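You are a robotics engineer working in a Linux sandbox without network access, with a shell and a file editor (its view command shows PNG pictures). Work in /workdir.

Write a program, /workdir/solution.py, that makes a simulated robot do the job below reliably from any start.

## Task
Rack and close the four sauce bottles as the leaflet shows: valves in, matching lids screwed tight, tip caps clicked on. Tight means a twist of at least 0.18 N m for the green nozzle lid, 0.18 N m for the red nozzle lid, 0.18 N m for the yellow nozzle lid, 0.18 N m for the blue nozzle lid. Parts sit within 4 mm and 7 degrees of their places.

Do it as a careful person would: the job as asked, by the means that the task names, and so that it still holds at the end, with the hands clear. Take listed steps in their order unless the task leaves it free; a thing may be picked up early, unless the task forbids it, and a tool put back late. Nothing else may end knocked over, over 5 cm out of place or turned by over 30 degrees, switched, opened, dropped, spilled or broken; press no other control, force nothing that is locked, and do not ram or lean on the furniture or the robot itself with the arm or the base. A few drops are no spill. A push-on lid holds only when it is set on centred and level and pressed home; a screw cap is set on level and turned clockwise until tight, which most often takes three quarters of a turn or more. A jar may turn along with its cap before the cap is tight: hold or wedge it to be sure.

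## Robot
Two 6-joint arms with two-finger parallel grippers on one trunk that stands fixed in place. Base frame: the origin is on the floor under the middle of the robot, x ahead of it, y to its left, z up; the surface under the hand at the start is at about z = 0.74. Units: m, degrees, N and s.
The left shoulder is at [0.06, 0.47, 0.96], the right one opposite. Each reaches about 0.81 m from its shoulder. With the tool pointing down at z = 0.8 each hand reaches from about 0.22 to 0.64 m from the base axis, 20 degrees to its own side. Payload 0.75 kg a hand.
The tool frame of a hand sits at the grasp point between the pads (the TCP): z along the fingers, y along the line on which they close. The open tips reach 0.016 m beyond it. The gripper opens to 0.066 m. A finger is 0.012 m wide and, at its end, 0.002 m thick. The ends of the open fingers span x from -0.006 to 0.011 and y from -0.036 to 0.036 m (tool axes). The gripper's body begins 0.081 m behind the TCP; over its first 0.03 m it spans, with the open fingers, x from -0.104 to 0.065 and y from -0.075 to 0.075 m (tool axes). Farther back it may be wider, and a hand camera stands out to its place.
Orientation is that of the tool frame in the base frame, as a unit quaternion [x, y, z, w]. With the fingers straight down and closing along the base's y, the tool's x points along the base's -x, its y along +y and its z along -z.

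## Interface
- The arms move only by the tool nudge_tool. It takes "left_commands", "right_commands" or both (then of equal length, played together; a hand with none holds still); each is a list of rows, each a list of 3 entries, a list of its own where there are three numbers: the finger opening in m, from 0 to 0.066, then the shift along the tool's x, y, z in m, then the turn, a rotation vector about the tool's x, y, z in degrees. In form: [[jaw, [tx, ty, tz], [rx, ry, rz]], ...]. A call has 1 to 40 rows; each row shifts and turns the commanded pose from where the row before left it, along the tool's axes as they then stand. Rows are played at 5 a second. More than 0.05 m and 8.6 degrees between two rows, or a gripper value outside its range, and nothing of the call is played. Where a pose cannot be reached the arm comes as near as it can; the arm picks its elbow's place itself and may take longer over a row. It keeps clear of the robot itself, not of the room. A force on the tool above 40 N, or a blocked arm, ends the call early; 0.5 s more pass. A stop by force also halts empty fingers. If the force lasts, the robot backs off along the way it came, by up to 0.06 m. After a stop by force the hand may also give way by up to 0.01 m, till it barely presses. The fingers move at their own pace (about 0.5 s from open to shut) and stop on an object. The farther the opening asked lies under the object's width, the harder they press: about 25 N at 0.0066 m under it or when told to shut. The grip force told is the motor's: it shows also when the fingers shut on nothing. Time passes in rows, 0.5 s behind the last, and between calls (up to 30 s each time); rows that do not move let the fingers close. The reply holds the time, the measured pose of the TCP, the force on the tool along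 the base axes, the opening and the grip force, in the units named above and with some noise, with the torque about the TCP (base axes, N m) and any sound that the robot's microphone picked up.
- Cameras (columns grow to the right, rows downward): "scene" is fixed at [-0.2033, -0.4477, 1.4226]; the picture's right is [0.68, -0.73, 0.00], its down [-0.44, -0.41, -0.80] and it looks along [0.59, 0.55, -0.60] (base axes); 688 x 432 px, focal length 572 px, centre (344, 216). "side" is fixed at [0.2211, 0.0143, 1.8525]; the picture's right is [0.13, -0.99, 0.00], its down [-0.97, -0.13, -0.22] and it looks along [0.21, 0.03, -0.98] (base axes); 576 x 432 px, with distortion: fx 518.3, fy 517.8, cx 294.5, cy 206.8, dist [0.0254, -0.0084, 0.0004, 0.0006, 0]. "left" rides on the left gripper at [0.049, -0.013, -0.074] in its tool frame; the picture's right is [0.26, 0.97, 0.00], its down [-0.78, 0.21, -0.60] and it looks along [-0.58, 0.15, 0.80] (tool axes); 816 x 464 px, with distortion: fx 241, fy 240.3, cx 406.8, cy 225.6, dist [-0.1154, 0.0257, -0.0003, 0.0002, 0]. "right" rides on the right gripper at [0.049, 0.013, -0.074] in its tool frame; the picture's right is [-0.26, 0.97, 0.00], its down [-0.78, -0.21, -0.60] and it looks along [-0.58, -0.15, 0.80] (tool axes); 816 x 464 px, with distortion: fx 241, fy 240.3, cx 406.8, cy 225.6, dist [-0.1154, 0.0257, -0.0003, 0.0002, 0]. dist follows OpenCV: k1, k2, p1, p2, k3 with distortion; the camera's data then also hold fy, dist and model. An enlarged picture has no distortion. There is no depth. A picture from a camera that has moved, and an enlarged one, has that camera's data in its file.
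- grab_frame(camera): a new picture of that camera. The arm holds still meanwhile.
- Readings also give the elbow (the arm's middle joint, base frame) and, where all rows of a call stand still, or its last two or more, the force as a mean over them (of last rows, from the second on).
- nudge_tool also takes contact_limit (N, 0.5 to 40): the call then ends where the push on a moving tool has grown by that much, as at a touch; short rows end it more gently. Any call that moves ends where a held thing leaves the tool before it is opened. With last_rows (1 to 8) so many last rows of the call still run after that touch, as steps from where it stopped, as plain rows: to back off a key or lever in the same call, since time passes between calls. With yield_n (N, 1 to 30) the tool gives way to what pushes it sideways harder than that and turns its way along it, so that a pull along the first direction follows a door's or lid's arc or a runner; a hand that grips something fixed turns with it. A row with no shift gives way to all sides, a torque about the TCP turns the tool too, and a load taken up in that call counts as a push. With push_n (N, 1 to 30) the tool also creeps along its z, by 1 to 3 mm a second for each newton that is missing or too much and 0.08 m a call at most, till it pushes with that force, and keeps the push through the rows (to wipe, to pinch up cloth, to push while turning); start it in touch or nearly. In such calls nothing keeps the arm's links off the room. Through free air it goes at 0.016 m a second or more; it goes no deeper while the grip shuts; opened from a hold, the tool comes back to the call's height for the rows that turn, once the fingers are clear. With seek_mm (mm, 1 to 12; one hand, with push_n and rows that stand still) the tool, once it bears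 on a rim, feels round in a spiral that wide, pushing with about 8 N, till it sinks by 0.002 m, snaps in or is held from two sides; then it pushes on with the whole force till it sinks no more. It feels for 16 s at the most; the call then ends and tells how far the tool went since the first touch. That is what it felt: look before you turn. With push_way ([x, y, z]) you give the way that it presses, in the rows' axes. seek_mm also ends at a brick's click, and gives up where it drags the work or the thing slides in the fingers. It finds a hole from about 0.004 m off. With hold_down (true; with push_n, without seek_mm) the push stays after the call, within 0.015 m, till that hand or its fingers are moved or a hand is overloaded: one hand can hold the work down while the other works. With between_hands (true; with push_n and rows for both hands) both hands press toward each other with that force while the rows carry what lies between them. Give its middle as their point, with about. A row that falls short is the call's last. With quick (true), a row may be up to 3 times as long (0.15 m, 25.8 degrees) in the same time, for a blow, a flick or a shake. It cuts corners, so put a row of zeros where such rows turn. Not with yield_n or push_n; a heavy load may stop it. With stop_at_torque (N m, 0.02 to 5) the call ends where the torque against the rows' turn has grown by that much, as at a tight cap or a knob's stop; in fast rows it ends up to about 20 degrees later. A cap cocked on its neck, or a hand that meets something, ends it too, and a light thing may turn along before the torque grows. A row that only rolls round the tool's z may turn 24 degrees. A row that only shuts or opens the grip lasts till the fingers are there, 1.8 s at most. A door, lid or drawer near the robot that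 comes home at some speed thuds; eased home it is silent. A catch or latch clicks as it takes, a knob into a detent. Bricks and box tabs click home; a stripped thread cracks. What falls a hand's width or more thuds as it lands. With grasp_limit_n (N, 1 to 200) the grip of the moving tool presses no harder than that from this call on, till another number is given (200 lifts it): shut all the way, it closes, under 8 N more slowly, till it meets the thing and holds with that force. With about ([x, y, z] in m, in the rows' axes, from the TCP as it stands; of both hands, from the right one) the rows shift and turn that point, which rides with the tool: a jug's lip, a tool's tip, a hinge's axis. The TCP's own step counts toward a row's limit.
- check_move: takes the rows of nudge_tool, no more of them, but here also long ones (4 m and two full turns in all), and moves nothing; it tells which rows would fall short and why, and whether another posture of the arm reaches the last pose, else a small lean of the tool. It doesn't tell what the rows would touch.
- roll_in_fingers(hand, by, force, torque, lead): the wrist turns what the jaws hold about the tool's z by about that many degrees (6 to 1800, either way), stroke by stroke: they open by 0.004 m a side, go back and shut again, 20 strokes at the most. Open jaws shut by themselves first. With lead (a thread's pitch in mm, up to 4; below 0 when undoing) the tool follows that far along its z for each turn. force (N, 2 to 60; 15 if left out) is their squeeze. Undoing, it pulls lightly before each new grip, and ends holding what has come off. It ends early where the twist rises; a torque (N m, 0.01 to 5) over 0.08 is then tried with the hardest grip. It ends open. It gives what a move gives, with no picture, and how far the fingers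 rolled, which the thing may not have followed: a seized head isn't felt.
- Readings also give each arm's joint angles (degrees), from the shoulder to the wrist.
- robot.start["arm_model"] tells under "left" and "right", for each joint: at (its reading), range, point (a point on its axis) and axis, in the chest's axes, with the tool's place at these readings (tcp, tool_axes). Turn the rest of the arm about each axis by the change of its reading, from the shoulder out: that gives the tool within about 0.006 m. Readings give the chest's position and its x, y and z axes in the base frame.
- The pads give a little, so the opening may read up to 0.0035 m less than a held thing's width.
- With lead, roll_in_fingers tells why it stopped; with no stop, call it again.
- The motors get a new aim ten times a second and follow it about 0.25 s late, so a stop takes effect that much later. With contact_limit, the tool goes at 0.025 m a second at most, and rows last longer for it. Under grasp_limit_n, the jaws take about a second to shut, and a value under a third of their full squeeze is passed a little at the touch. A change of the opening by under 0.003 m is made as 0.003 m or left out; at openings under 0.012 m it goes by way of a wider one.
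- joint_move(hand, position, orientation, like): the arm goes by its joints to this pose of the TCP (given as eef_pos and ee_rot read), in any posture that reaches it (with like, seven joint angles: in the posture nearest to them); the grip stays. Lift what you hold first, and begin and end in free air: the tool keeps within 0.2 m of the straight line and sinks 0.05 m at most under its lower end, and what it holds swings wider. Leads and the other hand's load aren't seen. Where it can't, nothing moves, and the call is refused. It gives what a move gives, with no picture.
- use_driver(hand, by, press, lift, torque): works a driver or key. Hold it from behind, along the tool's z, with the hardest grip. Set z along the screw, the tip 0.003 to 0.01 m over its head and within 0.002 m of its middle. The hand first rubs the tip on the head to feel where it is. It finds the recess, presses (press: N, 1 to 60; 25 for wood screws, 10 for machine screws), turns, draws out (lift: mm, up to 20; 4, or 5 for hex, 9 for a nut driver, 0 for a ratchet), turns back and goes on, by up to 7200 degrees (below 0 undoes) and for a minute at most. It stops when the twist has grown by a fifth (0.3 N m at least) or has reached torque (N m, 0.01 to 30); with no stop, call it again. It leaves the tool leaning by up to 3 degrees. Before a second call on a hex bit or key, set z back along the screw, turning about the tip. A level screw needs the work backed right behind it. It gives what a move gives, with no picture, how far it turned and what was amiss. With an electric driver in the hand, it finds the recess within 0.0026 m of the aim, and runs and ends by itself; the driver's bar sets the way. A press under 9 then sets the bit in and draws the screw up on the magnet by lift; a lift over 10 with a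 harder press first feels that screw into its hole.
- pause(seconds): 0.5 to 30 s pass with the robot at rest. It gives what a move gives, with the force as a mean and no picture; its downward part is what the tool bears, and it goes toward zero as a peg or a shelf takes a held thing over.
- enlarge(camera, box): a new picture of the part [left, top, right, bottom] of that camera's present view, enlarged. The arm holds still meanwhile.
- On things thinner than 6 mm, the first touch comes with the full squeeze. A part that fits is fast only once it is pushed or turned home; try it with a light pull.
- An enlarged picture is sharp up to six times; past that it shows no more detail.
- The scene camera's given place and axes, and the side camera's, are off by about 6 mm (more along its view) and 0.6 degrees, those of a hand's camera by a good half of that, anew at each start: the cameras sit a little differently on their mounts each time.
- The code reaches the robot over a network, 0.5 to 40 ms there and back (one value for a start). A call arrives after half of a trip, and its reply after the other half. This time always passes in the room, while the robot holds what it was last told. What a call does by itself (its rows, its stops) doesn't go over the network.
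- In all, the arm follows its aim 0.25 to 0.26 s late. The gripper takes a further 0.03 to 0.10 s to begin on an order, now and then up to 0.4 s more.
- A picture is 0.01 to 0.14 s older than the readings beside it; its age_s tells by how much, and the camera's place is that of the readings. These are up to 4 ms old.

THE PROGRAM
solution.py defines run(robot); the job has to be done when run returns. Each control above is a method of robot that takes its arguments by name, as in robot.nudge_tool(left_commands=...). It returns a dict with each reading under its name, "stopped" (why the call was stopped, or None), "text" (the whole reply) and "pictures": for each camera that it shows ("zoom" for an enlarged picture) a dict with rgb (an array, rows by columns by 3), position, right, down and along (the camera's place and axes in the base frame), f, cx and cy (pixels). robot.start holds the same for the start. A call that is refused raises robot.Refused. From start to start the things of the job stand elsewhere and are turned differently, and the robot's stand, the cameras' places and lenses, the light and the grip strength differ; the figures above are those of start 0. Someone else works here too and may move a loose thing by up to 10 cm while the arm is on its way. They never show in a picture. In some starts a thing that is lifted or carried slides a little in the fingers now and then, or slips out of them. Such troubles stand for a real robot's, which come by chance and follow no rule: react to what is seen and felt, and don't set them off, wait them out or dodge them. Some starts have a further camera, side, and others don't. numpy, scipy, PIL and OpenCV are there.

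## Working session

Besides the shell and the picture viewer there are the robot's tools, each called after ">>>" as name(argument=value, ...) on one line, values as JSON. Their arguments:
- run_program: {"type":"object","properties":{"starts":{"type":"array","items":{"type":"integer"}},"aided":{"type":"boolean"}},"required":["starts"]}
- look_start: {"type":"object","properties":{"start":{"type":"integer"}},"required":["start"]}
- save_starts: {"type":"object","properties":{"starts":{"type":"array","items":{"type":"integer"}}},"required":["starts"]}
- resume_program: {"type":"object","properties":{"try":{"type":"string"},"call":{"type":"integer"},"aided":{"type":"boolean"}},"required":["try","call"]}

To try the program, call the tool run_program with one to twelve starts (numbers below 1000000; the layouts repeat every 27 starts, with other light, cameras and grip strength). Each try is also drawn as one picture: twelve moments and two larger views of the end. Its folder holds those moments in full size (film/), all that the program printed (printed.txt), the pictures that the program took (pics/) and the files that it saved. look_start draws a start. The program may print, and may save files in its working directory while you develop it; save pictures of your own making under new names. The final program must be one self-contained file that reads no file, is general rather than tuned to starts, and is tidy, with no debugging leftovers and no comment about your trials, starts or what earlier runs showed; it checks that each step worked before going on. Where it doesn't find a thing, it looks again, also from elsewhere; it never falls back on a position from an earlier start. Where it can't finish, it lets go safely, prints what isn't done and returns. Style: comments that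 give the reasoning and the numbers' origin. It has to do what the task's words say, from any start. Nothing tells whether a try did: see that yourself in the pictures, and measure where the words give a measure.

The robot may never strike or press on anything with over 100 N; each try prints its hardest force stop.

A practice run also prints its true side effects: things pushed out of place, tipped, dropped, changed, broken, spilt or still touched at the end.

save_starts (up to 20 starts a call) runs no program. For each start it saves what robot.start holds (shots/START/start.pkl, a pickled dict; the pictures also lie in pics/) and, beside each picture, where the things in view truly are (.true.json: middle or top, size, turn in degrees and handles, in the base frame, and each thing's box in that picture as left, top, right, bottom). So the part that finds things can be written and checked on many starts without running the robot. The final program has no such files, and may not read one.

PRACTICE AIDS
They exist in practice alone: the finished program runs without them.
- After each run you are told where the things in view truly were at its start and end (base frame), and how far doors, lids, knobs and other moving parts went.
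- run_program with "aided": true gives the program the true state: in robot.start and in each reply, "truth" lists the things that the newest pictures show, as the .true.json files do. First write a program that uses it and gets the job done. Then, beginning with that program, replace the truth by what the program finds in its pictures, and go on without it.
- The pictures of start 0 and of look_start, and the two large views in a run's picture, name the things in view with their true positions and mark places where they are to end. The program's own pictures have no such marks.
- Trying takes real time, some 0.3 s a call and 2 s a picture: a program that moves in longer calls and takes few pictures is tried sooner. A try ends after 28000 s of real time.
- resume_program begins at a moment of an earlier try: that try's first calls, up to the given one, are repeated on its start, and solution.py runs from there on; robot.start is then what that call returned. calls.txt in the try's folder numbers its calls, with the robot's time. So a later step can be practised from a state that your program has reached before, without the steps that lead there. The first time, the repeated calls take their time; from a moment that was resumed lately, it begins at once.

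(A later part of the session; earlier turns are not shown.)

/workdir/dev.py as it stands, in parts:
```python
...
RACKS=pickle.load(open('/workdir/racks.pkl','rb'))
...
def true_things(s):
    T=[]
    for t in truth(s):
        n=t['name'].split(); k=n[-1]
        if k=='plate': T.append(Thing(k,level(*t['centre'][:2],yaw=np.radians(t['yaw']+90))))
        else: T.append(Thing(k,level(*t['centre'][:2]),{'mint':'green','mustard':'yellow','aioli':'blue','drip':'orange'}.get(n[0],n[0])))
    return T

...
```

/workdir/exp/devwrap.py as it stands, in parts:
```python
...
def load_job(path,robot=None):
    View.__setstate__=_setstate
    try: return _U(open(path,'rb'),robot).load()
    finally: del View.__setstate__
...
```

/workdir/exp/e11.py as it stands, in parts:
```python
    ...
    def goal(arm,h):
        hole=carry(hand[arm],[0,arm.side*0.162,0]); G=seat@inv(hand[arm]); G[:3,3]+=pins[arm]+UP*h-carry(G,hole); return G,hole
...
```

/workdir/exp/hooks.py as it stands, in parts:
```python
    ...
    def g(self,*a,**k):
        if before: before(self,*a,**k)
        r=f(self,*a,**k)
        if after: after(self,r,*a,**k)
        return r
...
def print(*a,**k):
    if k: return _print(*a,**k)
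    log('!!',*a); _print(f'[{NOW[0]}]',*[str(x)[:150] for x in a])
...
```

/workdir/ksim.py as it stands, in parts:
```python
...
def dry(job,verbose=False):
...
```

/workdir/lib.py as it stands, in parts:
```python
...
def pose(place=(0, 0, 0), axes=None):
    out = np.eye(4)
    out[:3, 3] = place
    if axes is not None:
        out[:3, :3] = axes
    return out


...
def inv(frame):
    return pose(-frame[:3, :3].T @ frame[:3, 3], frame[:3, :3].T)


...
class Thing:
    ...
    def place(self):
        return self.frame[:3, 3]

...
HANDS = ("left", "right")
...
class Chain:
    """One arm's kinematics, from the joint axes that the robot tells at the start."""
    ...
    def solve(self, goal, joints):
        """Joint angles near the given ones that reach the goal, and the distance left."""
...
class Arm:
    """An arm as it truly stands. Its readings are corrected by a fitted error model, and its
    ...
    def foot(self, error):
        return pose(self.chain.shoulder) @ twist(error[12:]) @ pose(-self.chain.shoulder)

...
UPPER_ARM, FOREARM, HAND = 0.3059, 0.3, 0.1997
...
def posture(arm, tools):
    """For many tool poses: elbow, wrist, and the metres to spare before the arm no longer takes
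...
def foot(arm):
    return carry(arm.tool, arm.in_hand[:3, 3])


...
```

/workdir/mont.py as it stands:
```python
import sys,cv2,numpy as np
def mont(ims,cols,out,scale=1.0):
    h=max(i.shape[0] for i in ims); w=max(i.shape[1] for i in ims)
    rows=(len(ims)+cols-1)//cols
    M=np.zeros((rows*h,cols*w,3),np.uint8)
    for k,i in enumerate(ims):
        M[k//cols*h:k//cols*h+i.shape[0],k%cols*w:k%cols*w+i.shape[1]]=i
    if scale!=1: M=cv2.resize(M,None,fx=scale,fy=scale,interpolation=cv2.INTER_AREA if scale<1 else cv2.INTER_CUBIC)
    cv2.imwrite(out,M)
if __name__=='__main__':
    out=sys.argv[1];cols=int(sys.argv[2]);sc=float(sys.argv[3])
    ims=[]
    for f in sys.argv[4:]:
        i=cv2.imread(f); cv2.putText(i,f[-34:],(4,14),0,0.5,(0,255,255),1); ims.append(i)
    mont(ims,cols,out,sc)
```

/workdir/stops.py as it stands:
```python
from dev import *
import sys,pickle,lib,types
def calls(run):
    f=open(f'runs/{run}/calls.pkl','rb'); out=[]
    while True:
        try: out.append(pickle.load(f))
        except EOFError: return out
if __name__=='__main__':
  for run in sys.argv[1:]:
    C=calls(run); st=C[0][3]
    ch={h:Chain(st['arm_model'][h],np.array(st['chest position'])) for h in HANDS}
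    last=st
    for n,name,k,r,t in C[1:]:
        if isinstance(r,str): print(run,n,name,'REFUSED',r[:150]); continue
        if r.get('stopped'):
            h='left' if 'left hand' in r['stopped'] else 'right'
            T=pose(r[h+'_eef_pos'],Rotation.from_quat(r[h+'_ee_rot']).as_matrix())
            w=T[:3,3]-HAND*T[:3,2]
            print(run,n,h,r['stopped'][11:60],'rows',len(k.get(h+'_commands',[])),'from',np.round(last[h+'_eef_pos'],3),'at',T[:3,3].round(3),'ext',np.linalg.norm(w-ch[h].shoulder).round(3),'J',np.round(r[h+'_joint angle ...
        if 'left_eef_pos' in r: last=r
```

```bash
cd /workdir && cat > t52.py <<'E'
import pickle,numpy as np
rec=pickle.load(open('/tmp/rec.pkl','rb')); s=np.array([r[2] for r in rec])
np.set_printoptions(linewidth=200,suppress=True)
for sign in (1,-1):
  for b in (0,0.05,0.1,0.2,0.4,1):
    def f(o):
        v=np.linalg.norm(o[:,:3]+b*o[:,3:6],axis=1)*(o[:,9]*sign>0.3)
        return np.convolve(v,[.5,.5]).max()
    pk=np.array([f(o) for *_,o in rec])
    print(sign,b,'stops',pk[s].round(),'non-stops top',np.sort(pk[~s])[::-1][[0,1,2,3,5,10,20,40,80]].round(),'n above',(pk[~s]>pk[s].min()).sum())
b=0.2;sign=1
pk=np.array([f(o) for *_,o in rec])
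for i in np.argsort(-pk)[:22]:
    a,n,st,o=rec[i]; v=np.linalg.norm(o[:,:3]+b*o[:,3:6],axis=1)*(o[:,9]>0.3); k=v.argmax(); k=slice(max(k-1,0),k+2)
    print(a,n,st,round(pk[i]),'ext',o[k,6].round(3),'elb',o[k,9].round(1),'sh',o[k,8].round(1),'wr',o[k,11].round(1),'row',k.start,len(o))
E
python3 t52.py
```

```text
1 0 stops [49. 53. 47. 48. 67. 72. 40. 65.] non-stops top [82. 80. 69. 66. 63. 57. 52. 49. 48.] n above 184
1 0.05 stops [63. 71. 58. 61. 78. 74. 49. 75.] non-stops top [92. 86. 76. 75. 71. 61. 59. 57. 55.] n above 167
1 0.1 stops [77. 88. 70. 73. 89. 78. 58. 86.] non-stops top [102.  91.  88.  85.  79.  72.  69.  66.  62.] n above 137
1 0.2 stops [105. 122.  93.  98. 111.  95.  76. 107.] non-stops top [123. 114. 103. 103.  98.  95.  93.  86.  78.] n above 88
1 0.4 stops [161. 191. 139. 148. 155. 130. 113. 149.] non-stops top [166. 164. 162. 151. 149. 144. 140. 126. 113.] n above 79
1 1 stops [330. 399. 277. 299. 286. 235. 222. 274.] non-stops top [339. 321. 317. 313. 304. 296. 283. 244. 217.] n above 73
-1 0 stops [  0.   0.   0.   0. 101.  83.   0.  96.] non-stops top [109. 102.  88.  85.  73.  69.  66.  63.  59.] n above 893
-1 0.05 stops [  0.   0.   0.   0. 105.  86.   0.  99.] non-stops top [123. 107. 103.  88.  86.  82.  76.  73.  68.] n above 893
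-1 0.1 stops [  0.   0.   0.   0. 108.  89.   0. 103.] non-stops top [137. 118. 113. 102.  99.  95.  88.  84.  77.] n above 893
-1 0.2 stops [  0.   0.   0.   0. 115.  95.   0. 109.] non-stops top [166. 148. 135. 135. 127. 122. 112. 106.  94.] n above 893
-1 0.4 stops [  0.   0.   0.   0. 145. 106.   0. 143.] non-stops top [223. 208. 202. 201. 189. 174. 164. 150. 132.] n above 893
-1 1 stops [  0.   0.   0.   0. 282. 142.   0. 277.] non-stops top [401. 400. 395. 389. 373. 342. 322. 284. 251.] n above 893
t7 1008 False 123 ext [0.602 0.598 0.594] elb [-4.   4.7  4. ] sh [ 1.3 -4.6 -3. ] wr [ 1.2 -2.4 -2.5] row 5 16
12 174 True 122 ext [0.59  0.569] elb [11.8 14.5] sh [-6.9 -6.1] wr [-6.5 -8.5] row 0 3
12 506 False 114 ext [0.594 0.586] elb [8.1 7.1] sh [-4.9 -3.7] wr [-4.4 -5.9] row 0 20
t9 109 True 111 ext [0.6   0.595 0.587] elb [-0.9  6.2  6.2] sh [ 0.5 -4.7 -3.3] wr [ 0.5 -2.8 -2.8] row 17 22
t9 193 True 107 ext [0.599 0.594 0.587] elb [-0.9  6.1  6.1] sh [ 0.4 -4.6 -3.2] wr [ 0.4 -2.8 -2.7] row 17 22
12 170 True 105 ext [0.586 0.564] elb [10.1 13.2] sh [-6.4 -6.9] wr [-5.  -6.7] row 0 3
t4 664 False 103 ext [0.597 0.583 0.57 ] elb [ 0.8 12.   7.8] sh [-1.7 -5.7 -4.1] wr [-0.8 -9.  -7.6] row 0 19
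t9 750 False 103 ext [0.584 0.562] elb [11.1 13.1] sh [-7.8 -8.2] wr [-5.3 -5.4] row 0 16
t4 339 False 103 ext [0.599 0.596 0.594] elb [-4.7  2.9  1.9] sh [ 2.1 -3.8 -2.5] wr [ 1.9 -1.4 -0.9] row 12 21
12 240 True 98 ext [0.585 0.565] elb [ 8.8 12.1] sh [-5.6 -6.5] wr [-4.4 -6.1] row 0 3
t4 656 False 98 ext [0.597 0.583 0.57 ] elb [-0.9 12.2  7.8] sh [ 0.9 -7.7 -4.1] wr [ 0.4 -9.2 -7.5] row 0 19
t9 247 False 98 ext [0.597 0.592 0.585] elb [-0.8  5.4  5.7] sh [ 0.4 -4.3 -3. ] wr [ 0.4 -2.4 -2.6] row 17 22
t4 676 False 97 ext [0.597 0.583 0.57 ] elb [-3.1 12.1  7.8] sh [ 2.3 -7.7 -4.1] wr [ 1.7 -9.2 -7.5] row 0 19
t7 671 False 96 ext [0.596 0.585 0.575] elb [1.  9.  6.3] sh [-0.3 -5.7 -3.3] wr [-0.7 -7.6 -6.3] row 0 16
t7 817 False 96 ext [0.582 0.558] elb [10.4 13.4] sh [-7.6 -8.9] wr [-4.3 -5.4] row 0 12
12 300 False 95 ext [0.579 0.557] elb [11.7 12.2] sh [-7.1 -6.6] wr [-5.7 -6.2] row 0 27
12 518 False 95 ext [0.593 0.585] elb [3.7 6.9] sh [-2.8 -3.6] wr [-2.1 -5.8] row 0 20
t9 163 True 95 ext [0.597 0.591 0.583] elb [-0.7  5.2  6.6] sh [ 0.3 -3.4 -1.9] wr [ 0.7 -2.5 -3.3] row 3 7
12 133 False 95 ext [0.595 0.585 0.568] elb [-2.8  8.3 10.6] sh [ 1.  -5.8 -5.6] wr [ 1.8 -3.8 -4.8] row 2 20
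t7 709 False 95 ext [0.581 0.557] elb [10.2 13.4] sh [-7.5 -8.9] wr [-4.4 -5.4] row 0 12
12 272 False 94 ext [0.584 0.565] elb [ 8.2 11.6] sh [-5.2 -6.2] wr [-4.1 -5.9] row 0 28
12 498 False 94 ext [0.594 0.585] elb [2.9 7. ] sh [-2.6 -3.6] wr [-1.4 -5.8] row 0 20
```

```bash
cd /workdir && sed 's/np.float64//g' runs/032_start9/dev.txt | grep -E "^\[(6[6-9][0-9]|7[0-8][0-9]|9[0-5][0-9])\]" | cut -c1-160
```

```text
[660]   look r valve held 0.75 430 [-0.2, 0.0, 0.1, 0.0, 0.8, -0.0]
[660]   inserted [0.3, 0.0, -0.1] lean 0.3
[663]   look r valve  0.87 535 [0.1, 0.0, -0.3, 0.1, 0.2, -0.0]
[663]   stands valve [467.7, 94.6, 874.7]
[664] checkpoint lidred
[664] ===== lid red cpu 85 real 924
[664] FETCH red lid [638.0, -324.3, 740.0] right tilt 25 h 50 50 room 15.0 to [467.2, 23.1, 877.5]
[666]   look r red lid  0.73 239 [-0.0, 2.7, -0.7, 0.2, 0.0, 0.0]
[668]   look r red lid  0.58 468 [-0.5, -0.4, 0.5, -0.2, 0.5, -0.0]
[670]   settle 2 [-0.8, 0.2, -0.6]
[671]   grasped w 24.8 sq 24.5 pad-part [-0.4, 0.3, 25.6]
[673]   look r red lid held 0.56 423 [-0.0, 0.1, 0.2, -0.3, 0.3, 0.0]
[675]   look r red lid held 0.56 429 [-0.1, -0.0, -0.0, -0.1, 0.2, -0.0]
[676]   look r red bottle  0.69 364 [0.0, 0.2, -1.0, 0.2, 0.1, -0.0]
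[681]   settle 4 [-0.3, 0.2, 0.9]
[682]   lower from [0.0, 0.0, 2.9]
[683]   lowered [0.8, 1.4, 0.6] [-1.3, -2.8, 8.3]
[684]   look r red lid held 0.56 425 [-0.3, 0.1, -0.3, 0.3, 1.5, 0.0]
[684]   inserted [0.3, 0.4, 0.2] lean 0.7
[687]   look r red lid  0.65 559 [-0.4, -0.3, -0.1, -0.1, 0.5, 0.0]
[687]   stands red lid [467.5, 22.9, 876.7]
[687] STROKES red lid left 20 12.5 -107.5
[690]   look l red lid  0.63 566 [0.1, -0.3, 0.6, -0.2, 0.3, -0.0]
[693]   look l red lid  0.63 521 [0.2, -0.4, -0.1, -0.1, 0.4, 0.0]
[699]   stroke 12.0 [(0.05), (0.12)] z 902.7
[701]   look l red lid  0.62 524 [-0.2, 0.3, -1.1, -0.1, 0.3, 0.0]
[707]   stroke 12.0 [(-0.01), (0.13)] z 901.6
[709]   look l red lid  0.62 517 [-0.7, 0.6, -1.4, -0.1, 0.4, 0.0]
[715]   stroke 12.0 [(0.07), (0.07)] z 900.3
[717]   look l red lid  0.6 512 [-0.1, -0.4, -1.3, -0.1, 0.4, 0.0]
[723]   stroke 12.0 [(0.05), (0.11)] z 899.0
[725]   look l red lid  0.6 513 [0.6, -1.4, -1.0, -0.1, 0.3, 0.0]
[735]   stroke 26.0 [(0.11), (0.03), (0.03), (0.2), (0.34), (0.35)] z 897.9
[737]   look l red lid  0.61 499 [0.4, 0.8, -1.9, -0.1, 0.4, -0.0]
[746] !! a move was stopped: stopped in row 4 (left hand): the held thing left the tool; the commanded pose is now the measured one
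[746] RECOVER
[754] checkpoint lidyellow
[754] ===== lid yellow cpu 91 real 1095
[754] FETCH yellow lid [246.2, -167.7, 740.0] left tilt 35 h -110 -60 room 15.0 to [467.9, -49.8, 877.2]
[756]   gone? yellow lid True None
[756] !! no longer where it was: yellow lid
[756] RECOVER
[764] SEEK ['blue bottle', 'yellow lid']
[782]   cand blue bottle []
[782]   cand yellow lid [(0.53, 0.54)]
[782] detect [('yellow lid', [266.8, -249.2])]
[906]   stroke 26.0 [(0.03), (0.05), (0.05), (0.33), (0.31), (0.31)] z 897.0
[909]   look l green lid  0.56 505 [-0.4, 1.2, -0.7, -0.1, 0.1, 0.0]
[910]   look l green bottle  0.98 429 [8.4, -1.5, -7.2, -0.9, -4.6, -0.0]
[910] !! the green lid sticks 0.0095 m above its seat
[910] RECOVER
[918] checkpoint lidred
[918] ===== lid red cpu 107 real 1439
[918] STROKES red lid left 20 12.5 -107.5
[920]   look l red lid  0.63 566 [0.3, -0.7, 0.9, -0.1, 0.3, -0.0]
[923]   look l red lid  0.6 506 [0.3, -0.5, -0.2, -0.1, 0.4, -0.0]
[930] !! a move was stopped: stopped in row 3 (left hand): the force on the tool passed its limit at 40 N (the readings are from after the stop); the commanded 
[930] RECOVER
[939] checkpoint lidyellow
[939] ===== lid yellow cpu 108 real 1478
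[939] FETCH yellow lid [266.8, -249.2, 740.0] right tilt 25 h 140 50 room 15.0 to [467.9, -49.8, 877.2]
[941]   look r yellow lid  0.6 209 [-1.5, -8.1, 1.3, -0.0, 0.0, -0.0]
[943]   look r yellow lid  0.64 507 [0.6, 0.8, 0.2, -0.2, -0.3, 0.0]
[946]   settle 3 [-0.1, -0.2, -0.3]
[947]   grasped w 24.4 sq 23.9 pad-part [-0.0, 0.1, 25.9]
[949]   look r yellow lid held 0.58 435 [1.0, -0.1, 0.5, -0.6, -0.1, -0.0]
[951] !! a move was stopped: stopped in row 8 (right hand): the held thing left the tool; the commanded pose is now the measured one
[951] RECOVER
[958] SEEK ['blue bottle', 'yellow lid']
```

```bash
cd /workdir && cat > cl.py <<'E'
from stops import *
run,a,b=sys.argv[1],int(sys.argv[2]),int(sys.argv[3]); hs=sys.argv[4:] or HANDS
for n,name,k,r,t in calls(run):
    if a<=n<=b:
        if isinstance(r,str): print(n,name,'REFUSED',r[:200]); continue
        o=[n,name[:6],len(k.get('left_commands',k.get('right_commands',[])))]
        for h in hs:
            if h+'_eef_pos' in r: o+=[h[0],(np.array(r[h+'_eef_pos'])*1000).round(1).tolist(),'F',r[h+'_contact_force'],'M',r[h+'_moment'],'w',r[h+'_width'],r[h+'_gripper_force']]
        print(*o,(r.get('stopped') or '')[:60],*[l[:80] for l in r['text'].splitlines() if 'heard' in l])
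E
python3 cl.py 032_start9 725 750 left
```

```text
725 enlarg 0 
726 nudge_ 3 l [463.5, 24.6, 908.4] F [-5.7, 7.1, 0.3] M [0.12, -0.04, 0.02] w 0.0403 0.1 
727 nudge_ 2 l [463.2, 23.1, 908.3] F [2.6, -5.7, 3.4] M [0.3, 0.14, 0.11] w 0.0248 23.7 
728 nudge_ 13 l [461.9, 24.1, 907.8] F [9.6, -11.9, 23.3] M [0.29, -0.05, 0.11] w 0.0244 24.0 
729 nudge_ 4 l [461.8, 24.0, 907.3] F [9.4, -12.4, 23.7] M [0.15, -0.01, 0.03] w 0.0244 23.9 
730 nudge_ 4 l [461.8, 24.0, 906.8] F [10.5, -13.1, 22.6] M [0.2, 0.0, 0.03] w 0.0248 24.0 
731 nudge_ 4 l [462.3, 24.2, 906.0] F [-11.0, 10.7, 25.2] M [-0.08, -0.33, 0.2] w 0.0244 24.6 
732 nudge_ 4 l [462.9, 25.8, 905.9] F [-12.0, 9.4, 25.5] M [-0.03, -0.14, 0.34] w 0.0244 23.9 
733 nudge_ 4 l [464.5, 26.8, 905.8] F [-16.5, 12.9, 25.7] M [-0.02, -0.26, 0.35] w 0.0244 24.5 
734 nudge_ 9 l [463.7, 28.1, 907.4] F [-14.5, 12.9, -4.6] M [-0.13, -0.25, 0.03] w 0.0244 23.9 
735 nudge_ 2 l [463.7, 28.4, 906.3] F [16.0, -14.9, 4.2] M [0.13, 0.35, -0.11] w 0.0403 0.1 
736 nudge_ 20 l [463.6, 22.8, 913.1] F [3.7, -5.8, 3.0] M [0.12, 0.23, 0.04] w 0.0403 0.0 
737 enlarg 0 
738 nudge_ 3 l [462.6, 23.4, 906.5] F [9.5, -14.1, 7.3] M [0.29, 0.13, 0.13] w 0.0403 0.5 
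739 nudge_ 2 l [463.2, 23.1, 907.8] F [10.4, -15.7, 5.8] M [0.26, 0.06, 0.09] w 0.0241 24.5 
740 nudge_ 13 l [458.4, 22.1, 906.6] F [8.6, -13.5, 24.9] M [0.3, -0.07, 0.22] w 0.0241 23.8 
741 nudge_ 4 l [458.1, 24.8, 906.0] F [3.9, -7.1, 25.7] M [0.43, -0.04, 0.23] w 0.0237 23.6 
742 nudge_ 4 l [461.7, 26.1, 905.6] F [5.5, -7.8, 25.5] M [0.27, 0.11, 0.29] w 0.0237 24.4 
743 nudge_ 4 l [462.7, 27.8, 905.9] F [-17.7, 17.4, 29.0] M [-0.1, -0.25, 0.28] w 0.0229 23.8 
744 nudge_ 4 l [465.4, 30.9, 905.8] F [-16.2, 15.6, 27.8] M [-0.12, -0.17, 0.37] w 0.0222 24.1 
745 nudge_ 4 l [474.1, 38.7, 905.8] F [12.2, -11.2, 7.0] M [0.09, 0.07, -0.04] w 0.0 17.6 stopped in row 4 (left hand): the held thing left the tool; 
746 joint_ 0 l [473.9, 39.1, 907.4] F [-9.8, 8.1, -3.6] M [-0.25, -0.11, 0.09] w 0.0 17.4 
747 joint_ 0 l [473.8, 39.3, 908.3] F [-9.5, 8.1, -1.8] M [-0.29, -0.14, 0.04] w 0.0 17.3 
748 nudge_ 3 l [474.0, 39.0, 912.0] F [2.1, -1.8, 0.9] M [0.04, 0.17, -0.05] w 0.0159 0.0 
749 nudge_ 5 l [475.5, 39.2, 947.7] F [-15.0, 13.1, -5.1] M [-0.14, -0.29, 0.08] w 0.0159 0.0 
750 nudge_ 16 l [356.1, 423.8, 1086.2] F [3.6, -1.7, -1.2] M [-0.03, -0.26, -0.03] w 0.0159 0.0 
```

```bash
cd /workdir && export OMP_NUM_THREADS=1 && cat > t53.py <<'E'
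from ksim import *
import lib
job=load_job(f'worlds/{sys.argv[1]}.pkl')
print(np.degrees(job.arms[0].chain.limits).round())
J=Arm.joints_for; seen=[]
def jf(s,goal,near):
    try: return J(s,goal,near)
    except Trouble:
        if len(seen)<2:
            seen.append(1); g=inv(s.foot(s.error))@goal
            q,m=s.chain.solve(g,near); print('FAIL',s.hand,goal[:3,3].round(3),'spare',posture(s,g[None])[2],posture(s,goal[None])[2],'near',np.degrees(near).round(),'q',np.degrees(q).round(),m, 'from',[f.name for f in traceback.extract_stack()[-6:-1]])
        raise
Arm.joints_for=jf
S=dry(job); print(S.moves[-6:],S.bad[:3])
E
python3 t53.py 5; python3 t53.py 20; python3 t53.py 2
```

```text
[[-175.  175.]
 [-104.   70.]
 [   2.  178.]
 [-175.  175.]
 [-105.  126.]
 [-175.  175.]]
FAIL left [ 0.223 -0.205  0.792] spare [0.0158] [0.0166] near [ 65.  70.  41.  65.  51. -91.] q [ 64.  70.  41.  68.  50. -95.] 0.018222627639359126 from ['fetch', 'fetch', 'grasp', 'move', 'aims']
[('red lid', 'r', 50, -10, 30, np.float64(14.3), np.False_), ('yellow lid', 'r', 30, -30, 50, np.float64(14.8), np.False_), ('blue lid', 'r', 15, 40, 50, np.float64(15.0), np.False_), ('red cap', 'l', 30, -80, -70, np.float64(13.8), np.False_), ('yellow cap', 'r', 30, 120, 50, np.float64(15.0), np.False_), ('blue cap', 'r', 20, 100, 50, np.float64(15.0), np.False_)] ['the left arm cannot reach [ 0.223 -0.205  0.792]', 'no hand has room for the valve', 'no hand has room for the valve']
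[[-175.  175.]
 [-104.   70.]
 [   2.  178.]
 [-175.  175.]
 [-105.  126.]
 [-175.  175.]]
FAIL right [ 0.772 -0.289  0.79 ] spare [0.013] [0.0131] near [  6.  69.  41.  67.  32. -82.] q [  7.  70.  40.  67.  31. -82.] 0.017009781206455077 from ['fetch', 'fetch', 'grasp', 'move', 'aims']
FAIL right [ 0.772 -0.289  0.79 ] spare [0.013] [0.0131] near [  6.  69.  41.  67.  32. -82.] q [  7.  70.  40.  67.  31. -82.] 0.01700978120645115 from ['fetch', 'fetch', 'grasp', 'move', 'aims']
[('yellow lid', 'r', 60, 40, 0, np.float64(7.3), np.False_), ('yellow lid', 'r', 60, 40, 0, np.float64(7.3), np.False_), ('yellow lid', 'r', 60, 40, 0, np.float64(7.3), np.False_), ('yellow lid', 'r', 60, 40, 0, np.float64(7.3), np.False_), ('red cap', 'l', 45, -90, -50, np.float64(13.1), np.False_), ('blue cap', 'r', 30, 20, 30, np.float64(15.0), np.False_)] ['the right arm cannot reach [ 0.772 -0.289  0.79 ]', 'the right arm cannot reach [ 0.772 -0.289  0.79 ]', 'the right arm cannot reach [ 0.772 -0.289  0.79 ]']
[[-175.  175.]
 [-104.   70.]
 [   2.  178.]
 [-175.  175.]
 [-105.  126.]
 [-175.  175.]]
[('blue cap', 'r', 25, 70, 40, np.float64(15.0), np.False_), ('green cap', 'r', 20, -70, 110, np.float64(15.0), np.True_), ('green cap', 'r', 20, -70, 110, np.float64(15.0), np.True_), ('green cap', 'r', 20, -70, 110, np.float64(15.0), np.True_), ('green cap', 'r', 20, -70, 110, np.float64(15.0), np.True_), ('green cap', 'r', 20, -70, 110, np.float64(14.9), np.True_)] ['the right arm finds no free way to [ 0.329 -0.001  0.784]', 'the right arm finds no free way to [ 0.329 -0.001  0.784]', 'the right arm finds no free way to [ 0.329 -0.001  0.784]']
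```

```bash
cd /workdir && cat dev.py | head -40; python3 - <<'E'
import pickle,numpy as np
r=pickle.load(open('/workdir/racks.pkl','rb')); print(type(r), list(r.items())[:2] if isinstance(r,dict) else r[:2])
E
ls shots | tr '\n' ' '; ls shots/0 shots/0/pics; cat t44.py | head -30
```

```text
import json,glob,pickle,cv2,numpy as np
from mont import mont
np.set_printoptions(suppress=True,precision=4,linewidth=170)
def loadpic(f):
    c=json.load(open(f.replace('.png','.json')))
    c={k:(np.array(v,float) if isinstance(v,list) else v) for k,v in c.items()}
    c['rgb']=cv2.imread(f)[:,:,::-1].copy(); return c
def truth(s):
    T={}
    for f in glob.glob(f'/workdir/shots/{s%27}/pics/*.true.json'):
        for t in json.load(open(f))['things']: T[(t['name'],tuple(t['centre']))]=t
    return list(T.values())
def ortho(c,z,x0,x1,y0,y1,res):
    import sys; sys.path.insert(0,'/workdir/exp'); from base import project
    X,Y=np.meshgrid(np.arange(x1,x0,-res),np.arange(y1,y0,-res),indexing='ij')
    uv=project(c,np.stack([X.ravel(),Y.ravel(),np.full(X.size,z)],1)).astype(np.float32).reshape(*X.shape,2)
    return cv2.remap(c['rgb'][:,:,::-1].copy(),uv[...,0],uv[...,1],cv2.INTER_LINEAR)
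from lib import *
def draw(view,frame,bodies,blockers=(),img=None,col=(0,255,255),gain=1.3):
    if img is None: img=cv2.convertScaleAbs(view.rgb[:,:,::-1],alpha=gain)
    P,T=visible_edges(view,frame,bodies,blockers,5)
    if len(P):
      for u,v in view.project(carry(frame,P)): cv2.circle(img,(int(u*16),int(v*16)),10,col,-1,cv2.LINE_AA,4)
    return img
SHAPES={'bottle':BOTTLE,'valve':VALVE,'lid':LID,'cap':CAP}
def true_bodies(s):
    return [(SHAPES[t['name'].split()[-1]],level(*t['centre'][:2])) for t in truth(s) if 'plate' not in t['name']]
RACKS=pickle.load(open('/workdir/racks.pkl','rb'))
def rack_bodies(F): return [(BASE,F)]+[(POST,F@pose((0,y,BASE.height))) for y in POSTS]
def true_scene(s,rack=None):
    x,y,a=RACKS[s%27]; F=level(x,y,yaw=np.radians(a)) if rack is None else rack
    pl=[t for t in truth(s) if 'plate' in t['name']][0]
    B=true_bodies(s)+rack_bodies(F)+[(PLATE,level(*pl['centre'][:2],yaw=np.radians(pl['yaw']+90)))]
    M=[(c,carry(F,[-0.05,y,0.008]),0.066*0.018*0.8) for c,y in zip(COLOURS,SLOTS)]
    for t in truth(s):
        n=t['name'].split(); c=t['centre']
        if n[-1]=='valve': M.append(('orange',np.array([*c[:2],0.75]),0.0012))
        if n[-1]=='lid': M.append((n[0],np.array([*c[:2],0.757]),0.0023))
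        if n[-1]=='cap': M.append((n[0],np.array([*c[:2],0.75]),0.0003))
    return B,M
<class 'dict'> [(0, (0.563, 0.0352, 0)), (1, (np.float64(0.44499809615320857), np.float64(0.04043632677491868), np.float64(0.5)))]
0 1 10 11 12 13 14 15 16 17 18 19 2 20 21 22 23 24 25 26 3 4 5 6 7 8 9 shots/0:
pics
start.pkl

shots/0/pics:
000_left.json
000_left.png
000_left.true.json
000_right.json
000_right.png
000_right.true.json
000_scene.json
000_scene.png
000_scene.true.json
000_side.json
000_side.png
000_side.true.json
# new detection on saved survey views -> worlds/*.pkl
from dev import *
import sys,time,lib,pickle,types
def fresh(old):
    job=Job.__new__(Job); A=lib.Arm; it=iter(old.arms); lib.Arm=lambda *a: next(it); Job.__init__(job,None); lib.Arm=A
    for t in old.things: t.on,t.done=None,False
    for a in job.arms: a.source=None
    job.rack=old.rack; job.things=[old.rack]; job.sightings=[s for s in old.sightings if s[1] is old.rack]; return job
for s in map(int,sys.argv[1:]):
    old=jobof(f'031_start{s}','views'); job=fresh(old); t0=time.time(); L=[]
    C=Bench.candidates
    def c(self,chart,votes,like,count): r=C(self,chart,votes,like,count); L.append((like.name,[(round(a,2),round(b,2)) for a,b,_ in r])); return r
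    Bench.candidates=c; job.take_stock(old.views); Bench.candidates=C
    T=[t for t in true_things(s) if any(u.name==t.name or u.kind==t.kind=='plate' for u in job.things)]
    A=np.array([t.place[:2] for t in T]); B=np.array([min([u.place[:2] for u in job.things if u.name==t.name or u.kind==t.kind=='plate'],key=lambda p:np.linalg.norm(p-t.place[:2])) for t in T])
    M,_=cv2.estimateAffinePartial2D(A*1000,B*1000,ransacReprojThreshold=20); M[:,:2]/=np.linalg.norm(M[:,0]); M[:,2]=np.median(B-A@M[:,:2].T,0)
    e=np.linalg.norm(A@M[:,:2].T+M[:,2]-B,axis=1)*1000
    print(s,'t',round(time.time()-t0),'lost',[p.name for p in job.lost()],'med/max',np.median(e).round(1),e.max().round(1),T[e.argmax()].name,'extra',[(n,l[{'v':4,'b':4}.get(n[0] if ' ' not in n or 'bottle' in n else 0,1):]) for n,l in L if len(l)>(4 if n=='valve' or 'bottle' in n else 1)])
    job.sightings=[]; job.robot=types.SimpleNamespace(n=0)
    for a in job.arms: a.robot=None
    with open(f'worlds/{s}.pkl','wb') as f: _P=sys.modules['dev']._P; _P(f,job.robot).dump(job)
```

```bash
cd /workdir && export OMP_NUM_THREADS=1 && sed -n 40,80p dev.py; cat > t54.py <<'E'
from dev import *
import matplotlib
E
python3 t54.py 2>&1 | tail -1; cat > t54.py <<'E'
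from dev import *
img=np.full((700,1100,3),255,np.uint8)
def px(p): return (int(550-p[1]*1000),int(330-p[0]*1000))
col={'bottle':(0,0,255),'valve':(0,140,255),'lid':(255,0,0),'cap':(0,160,0),'plate':(0,0,0)}
for s in range(27):
    r=np.array(RACKS[s][:2],float); T=true_things(s)
    for t in T: cv2.circle(img,px(t.place[:2]-r),5,col[t.kind],-1)
    R=[t for t in T if t.round]
    d=min(np.linalg.norm((a.place-b.place)[:2])-a.shape.radius-b.shape.radius for a,b in itertools.combinations(R,2))
    print(s,r.round(2),len(T),round(d,3),end=' | ')
cv2.rectangle(img,px((-0.0616,-0.1775)),px((0.0413,0.1775)),(0,0,0))
for x in np.arange(-.3,.31,.1): cv2.putText(img,'%.1f'%x,px((x,0.53)),0,0.5,(0,0,0))
for y in np.arange(-.4,.51,.1): cv2.putText(img,'%.1f'%y,px((-0.35,y)),0,0.5,(0,0,0))
cv2.imwrite('v/m.png',img)
for f in sorted(glob.glob('worlds/*.pkl')):
    j=load_job(f); L=inv(j.rack.frame)@j.leaflet.frame; print(f,L[:2,3].round(3),np.degrees(np.arctan2(L[1,0],L[0,0])).round(),end=' | ')
E
python3 t54.py
```

```text
    return B,M
GRID=np.array([(x,y,0.74) for x in np.arange(0.3,0.65,0.015) for y in np.arange(-0.3,0.4,0.015)])
exec(open('/workdir/exp/devwrap.py').read().replace("v.__module__==__name__","v.__module__=='lib'"))
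def log(*a): print(*[np.round(x,4).tolist() if isinstance(x,(np.ndarray,float)) else x for x in a])
def jobof(run,tag,k=-1): return load_job(sorted(glob.glob(f'/workdir/runs/{run}/job_{tag}_*.pkl'),key=lambda f:int(f.split('_')[-1][:-4]))[k])
def calls(run):
    f=open(f'/workdir/runs/{run}/calls.pkl','rb'); L=[]
    while True:
        try: L.append(pickle.load(f))
        except EOFError: return L
def tile(imgs,cols,scale,out):
    h,w=imgs[0].shape[:2]; imgs=[cv2.resize(i,(int(w*scale),int(h*scale)),interpolation=cv2.INTER_AREA) for i in imgs]
    while len(imgs)%cols: imgs.append(np.zeros_like(imgs[0]))
    cv2.imwrite(out,np.vstack([np.hstack(imgs[i:i+cols]) for i in range(0,len(imgs),cols)]))
def overlay(v,things,gain=1.2):
    img=cv2.convertScaleAbs(v.rgb[:,:,::-1],alpha=gain)
    for t in things: draw(v,t.frame,t.bodies,bodies_of(things,[t]),img)
    return img
def true_things(s):
    T=[]
    for t in truth(s):
        n=t['name'].split(); k=n[-1]
        if k=='plate': T.append(Thing(k,level(*t['centre'][:2],yaw=np.radians(t['yaw']+90))))
        else: T.append(Thing(k,level(*t['centre'][:2]),{'mint':'green','mustard':'yellow','aioli':'blue','drip':'orange'}.get(n[0],n[0])))
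    return T

import lib; lib.log=log
ModuleNotFoundError: No module named 'matplotlib'
0 [0.56 0.04] 16 0.024 | 1 [0.44 0.04] 16 0.036 | 2 [0.51 0.04] 16 0.029 | 3 [ 0.46 -0.05] 16 0.028 | 4 [0.57 0.04] 16 0.032 | 5 [0.46 0.09] 16 0.022 | 6 [0.46 0.03] 16 0.027 | 7 [0.5  0.03] 16 0.029 | 8 [ 0.46 -0.01] 16 0.035 | 9 [ 0.46 -0.02] 16 0.037 | 10 [ 0.55 -0.12] 16 0.034 | 11 [0.55 0.05] 16 0.03 | 12 [0.56 0.09] 16 0.028 | 13 [0.46 0.02] 16 0.028 | 14 [ 0.57 -0.02] 16 0.023 | 15 [ 0.51 -0.11] 16 0.027 | 16 [ 0.61 -0.01] 16 0.02 | 17 [ 0.56 -0.03] 16 0.035 | 18 [0.5  0.03] 16 0.038 | 19 [ 0.52 -0.06] 16 0.028 | 20 [ 0.61 -0.01] 16 0.03 | 21 [0.45 0.1 ] 16 0.042 | 22 [0.47 0.08] 16 0.03 | 23 [0.52 0.02] 16 0.031 | 24 [0.52 0.04] 16 0.023 | 25 [ 0.57 -0.01] 16 0.031 | 26 [0.52 0.03] 16 0.031 | worlds/10.pkl [0.092 0.081] 1.0 | worlds/12.pkl [0.166 0.021] 10.0 | worlds/14.pkl [ 0.147 -0.026] 8.0 | worlds/15.pkl [0.169 0.051] -12.0 | worlds/2.pkl [ 0.161 -0.005] -0.0 | worlds/20.pkl [0.108 0.024] -1.0 | worlds/22.pkl [0.112 0.013] 12.0 | worlds/4.pkl [0.117 0.004] -6.0 | worlds/5.pkl [0.093 0.055] 2.0 | worlds/7.pkl [0.161 0.1  ] -11.0 | worlds/9.pkl [ 0.161 -0.023] 1.0 | 
```

View /workdir/v/m.png

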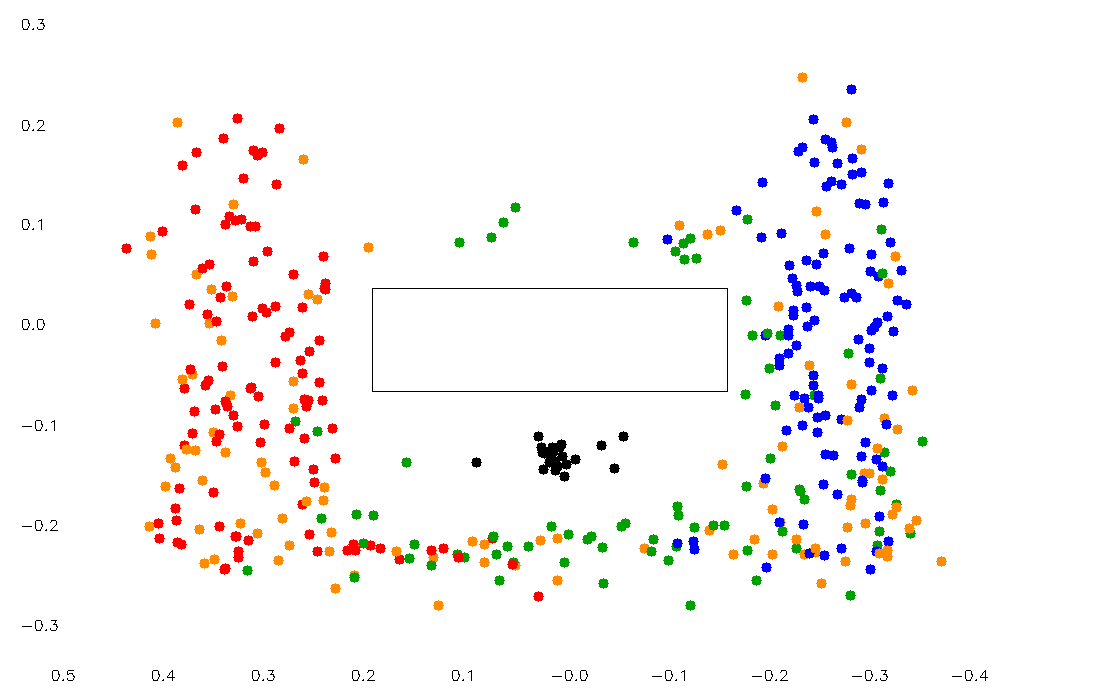

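```bash
cd /workdir && cat > t55.py <<'E'
from stops import *
import re
R=[]
for run in sys.argv[1:]:
    C=calls(run); st=C[0][3]; ch={h:Chain(st['arm_model'][h],np.array(st['chest position'])) for h in HANDS}
    for l in open(f'runs/{run}/dev.txt'):
        m=re.match(r'\[(\d+)\]   settle (\d) (.*)',l)
        if m:
            n=int(m.group(1)); e=np.array(eval(m.group(3)))
            while C[n][1]!='nudge_tool': n-=1
            k,r=C[n][2:4]
            if len([h for h in HANDS if h+'_commands' in k])>1: continue
            h=[h for h in HANDS if h+'_commands' in k][0]
            T=pose(r[h+'_eef_pos'],Rotation.from_quat(r[h+'_ee_rot']).as_matrix()); w=T[:3,3]-HAND*T[:3,2]
            R.append((np.linalg.norm(w-ch[h].shoulder),int(m.group(2)),np.hypot(*e[:2]),abs(e[2])))
R=np.array(R)
for a,b in ((0,.45),(.45,.52),(.52,.55),(.55,.565),(.565,.58),(.58,.61)):
    r=R[(R[:,0]>a)&(R[:,0]<=b)]; print(a,b,len(r),'iters',r[:,1].mean().round(1),'5s',(r[:,1]==5).mean().round(2),'horiz',r[:,2].mean().round(2),r[:,2].max().round(1),'vert',r[:,3].mean().round(2),r[:,3].max())
E
python3 t55.py 032_start4 032_start7 032_start12 032_start9; grep -h "look" runs/032_start*/dev.txt | awk '{k=""; for(i=5;i<=NF;i++){ if($i ~ /^[01]\.[0-9]+$/){print k, $i; break}; if($i!~/green|red|yellow|blue/) k=k"_"$i}}' | sort -k1,1 -k2,2n | awk '{a[$1]=a[$1]" "$2} END{for(k in a){n=split(a[k],v," "); print k,n,v[1],v[2],v[3],v[int(n/10)+1],v[int(n/2)+1],v[n]}}'; grep -h "gone?" runs/032_start*/dev.txt | sed 's/np.float64//' | grep -o "(([0-9.]*" | tr -d '(' | sort -n | head -8 | tr '\n' ' '; grep -hc "lower from" runs/032_start*/dev.txt; grep -h "look . .* held" runs/032_start*/dev.txt | awk -F'[][]' '{split($4,v,","); if (v[1]*v[1]+v[3]*v[3]>6 || v[5]*v[5]>9) print}' | cut -c1-120 | head -30
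```

```text
0 0.45 47 iters 1.6 5s 0.09 horiz 0.68 1.9 vert 0.38 1.0
0.45 0.52 21 iters 1.6 5s 0.05 horiz 0.69 1.7 vert 0.4 1.8
0.52 0.55 17 iters 2.5 5s 0.24 horiz 0.59 1.4 vert 0.54 1.7
0.55 0.565 8 iters 3.9 5s 0.5 horiz 0.83 1.8 vert 0.76 1.7
0.565 0.58 27 iters 2.9 5s 0.33 horiz 0.61 1.5 vert 0.66 2.7
0.58 0.61 16 iters 4.0 5s 0.62 horiz 0.88 1.9 vert 1.31 3.5
_cap 36 0.46 0.47 0.48 0.48 0.58 1.0
0.95 0      
0.86 0      
0.77 0      
0.96 0      
0.87 0      
0.78 0      
_lid 224 0.4 0.45 0.47 0.54 0.62 0.78
_bottle_held 80 0.5 0.5 0.58 0.6 0.65 0.81
0.97 0      
0.88 0      
0.79 0      
_held 53 0.62 0.62 0.63 0.64 0.74 0.95
0.98 0      
0.89 0      
0.7 0      
0.8 0      
0.9 0      
_cap_held 36 0.34 0.42 0.43 0.47 0.57 0.72
_bottle 144 0.42 0.48 0.49 0.58 0.66 0.98
0.71 0      
0.62 0      
0.81 0      
0.72 0      
0.54 0      
_lid_held 49 0.4 0.42 0.42 0.46 0.55 0.67
0.91 0      
0.82 0      
0.73 0      
0.64 0      
0.0 0      
0.92 0      
0.83 0      
0.74 0      
0.65 0      
0.84 0      
0.75 0      
0.94 0      
0.85 0      
0.76 0      
0.67 0      
0.42 0.48 0.5 0.5 0.5 0.54 0.56 0.56 22
20
17
13
[73]   look l plate held 0.79 307 [1.8, 0.5, 2.0, -0.7, -0.5, -0.1]
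[180]   look l blue bottle held 0.58 487 [-0.6, -0.1, 2.6, -0.1, 0.4, -0.0]
[830]   look l green cap held 0.72 245 [-0.5, -0.1, 1.2, 0.1, -4.6, -0.0]
[203]   look r blue bottle held 0.65 496 [-2.6, 0.1, 0.1, 0.0, 1.2, 0.0]
[1020]   look r red cap held 0.48 126 [-1.3, 0.3, -0.0, 1.2, 4.5, 0.0]
[115]   look l yellow bottle held 0.81 726 [7.3, -0.9, -1.4, -0.4, -3.3, -0.0]
[172]   look l blue bottle held 0.68 575 [4.8, 0.2, 1.8, 0.1, -2.4, 0.0]
[258]   look l yellow bottle held 0.64 486 [2.7, 0.4, -0.1, 0.2, -1.2, 0.0]
[1514]   look r red cap held 0.55 158 [-2.5, 0.1, 0.7, -0.1, 0.7, 0.0]
```

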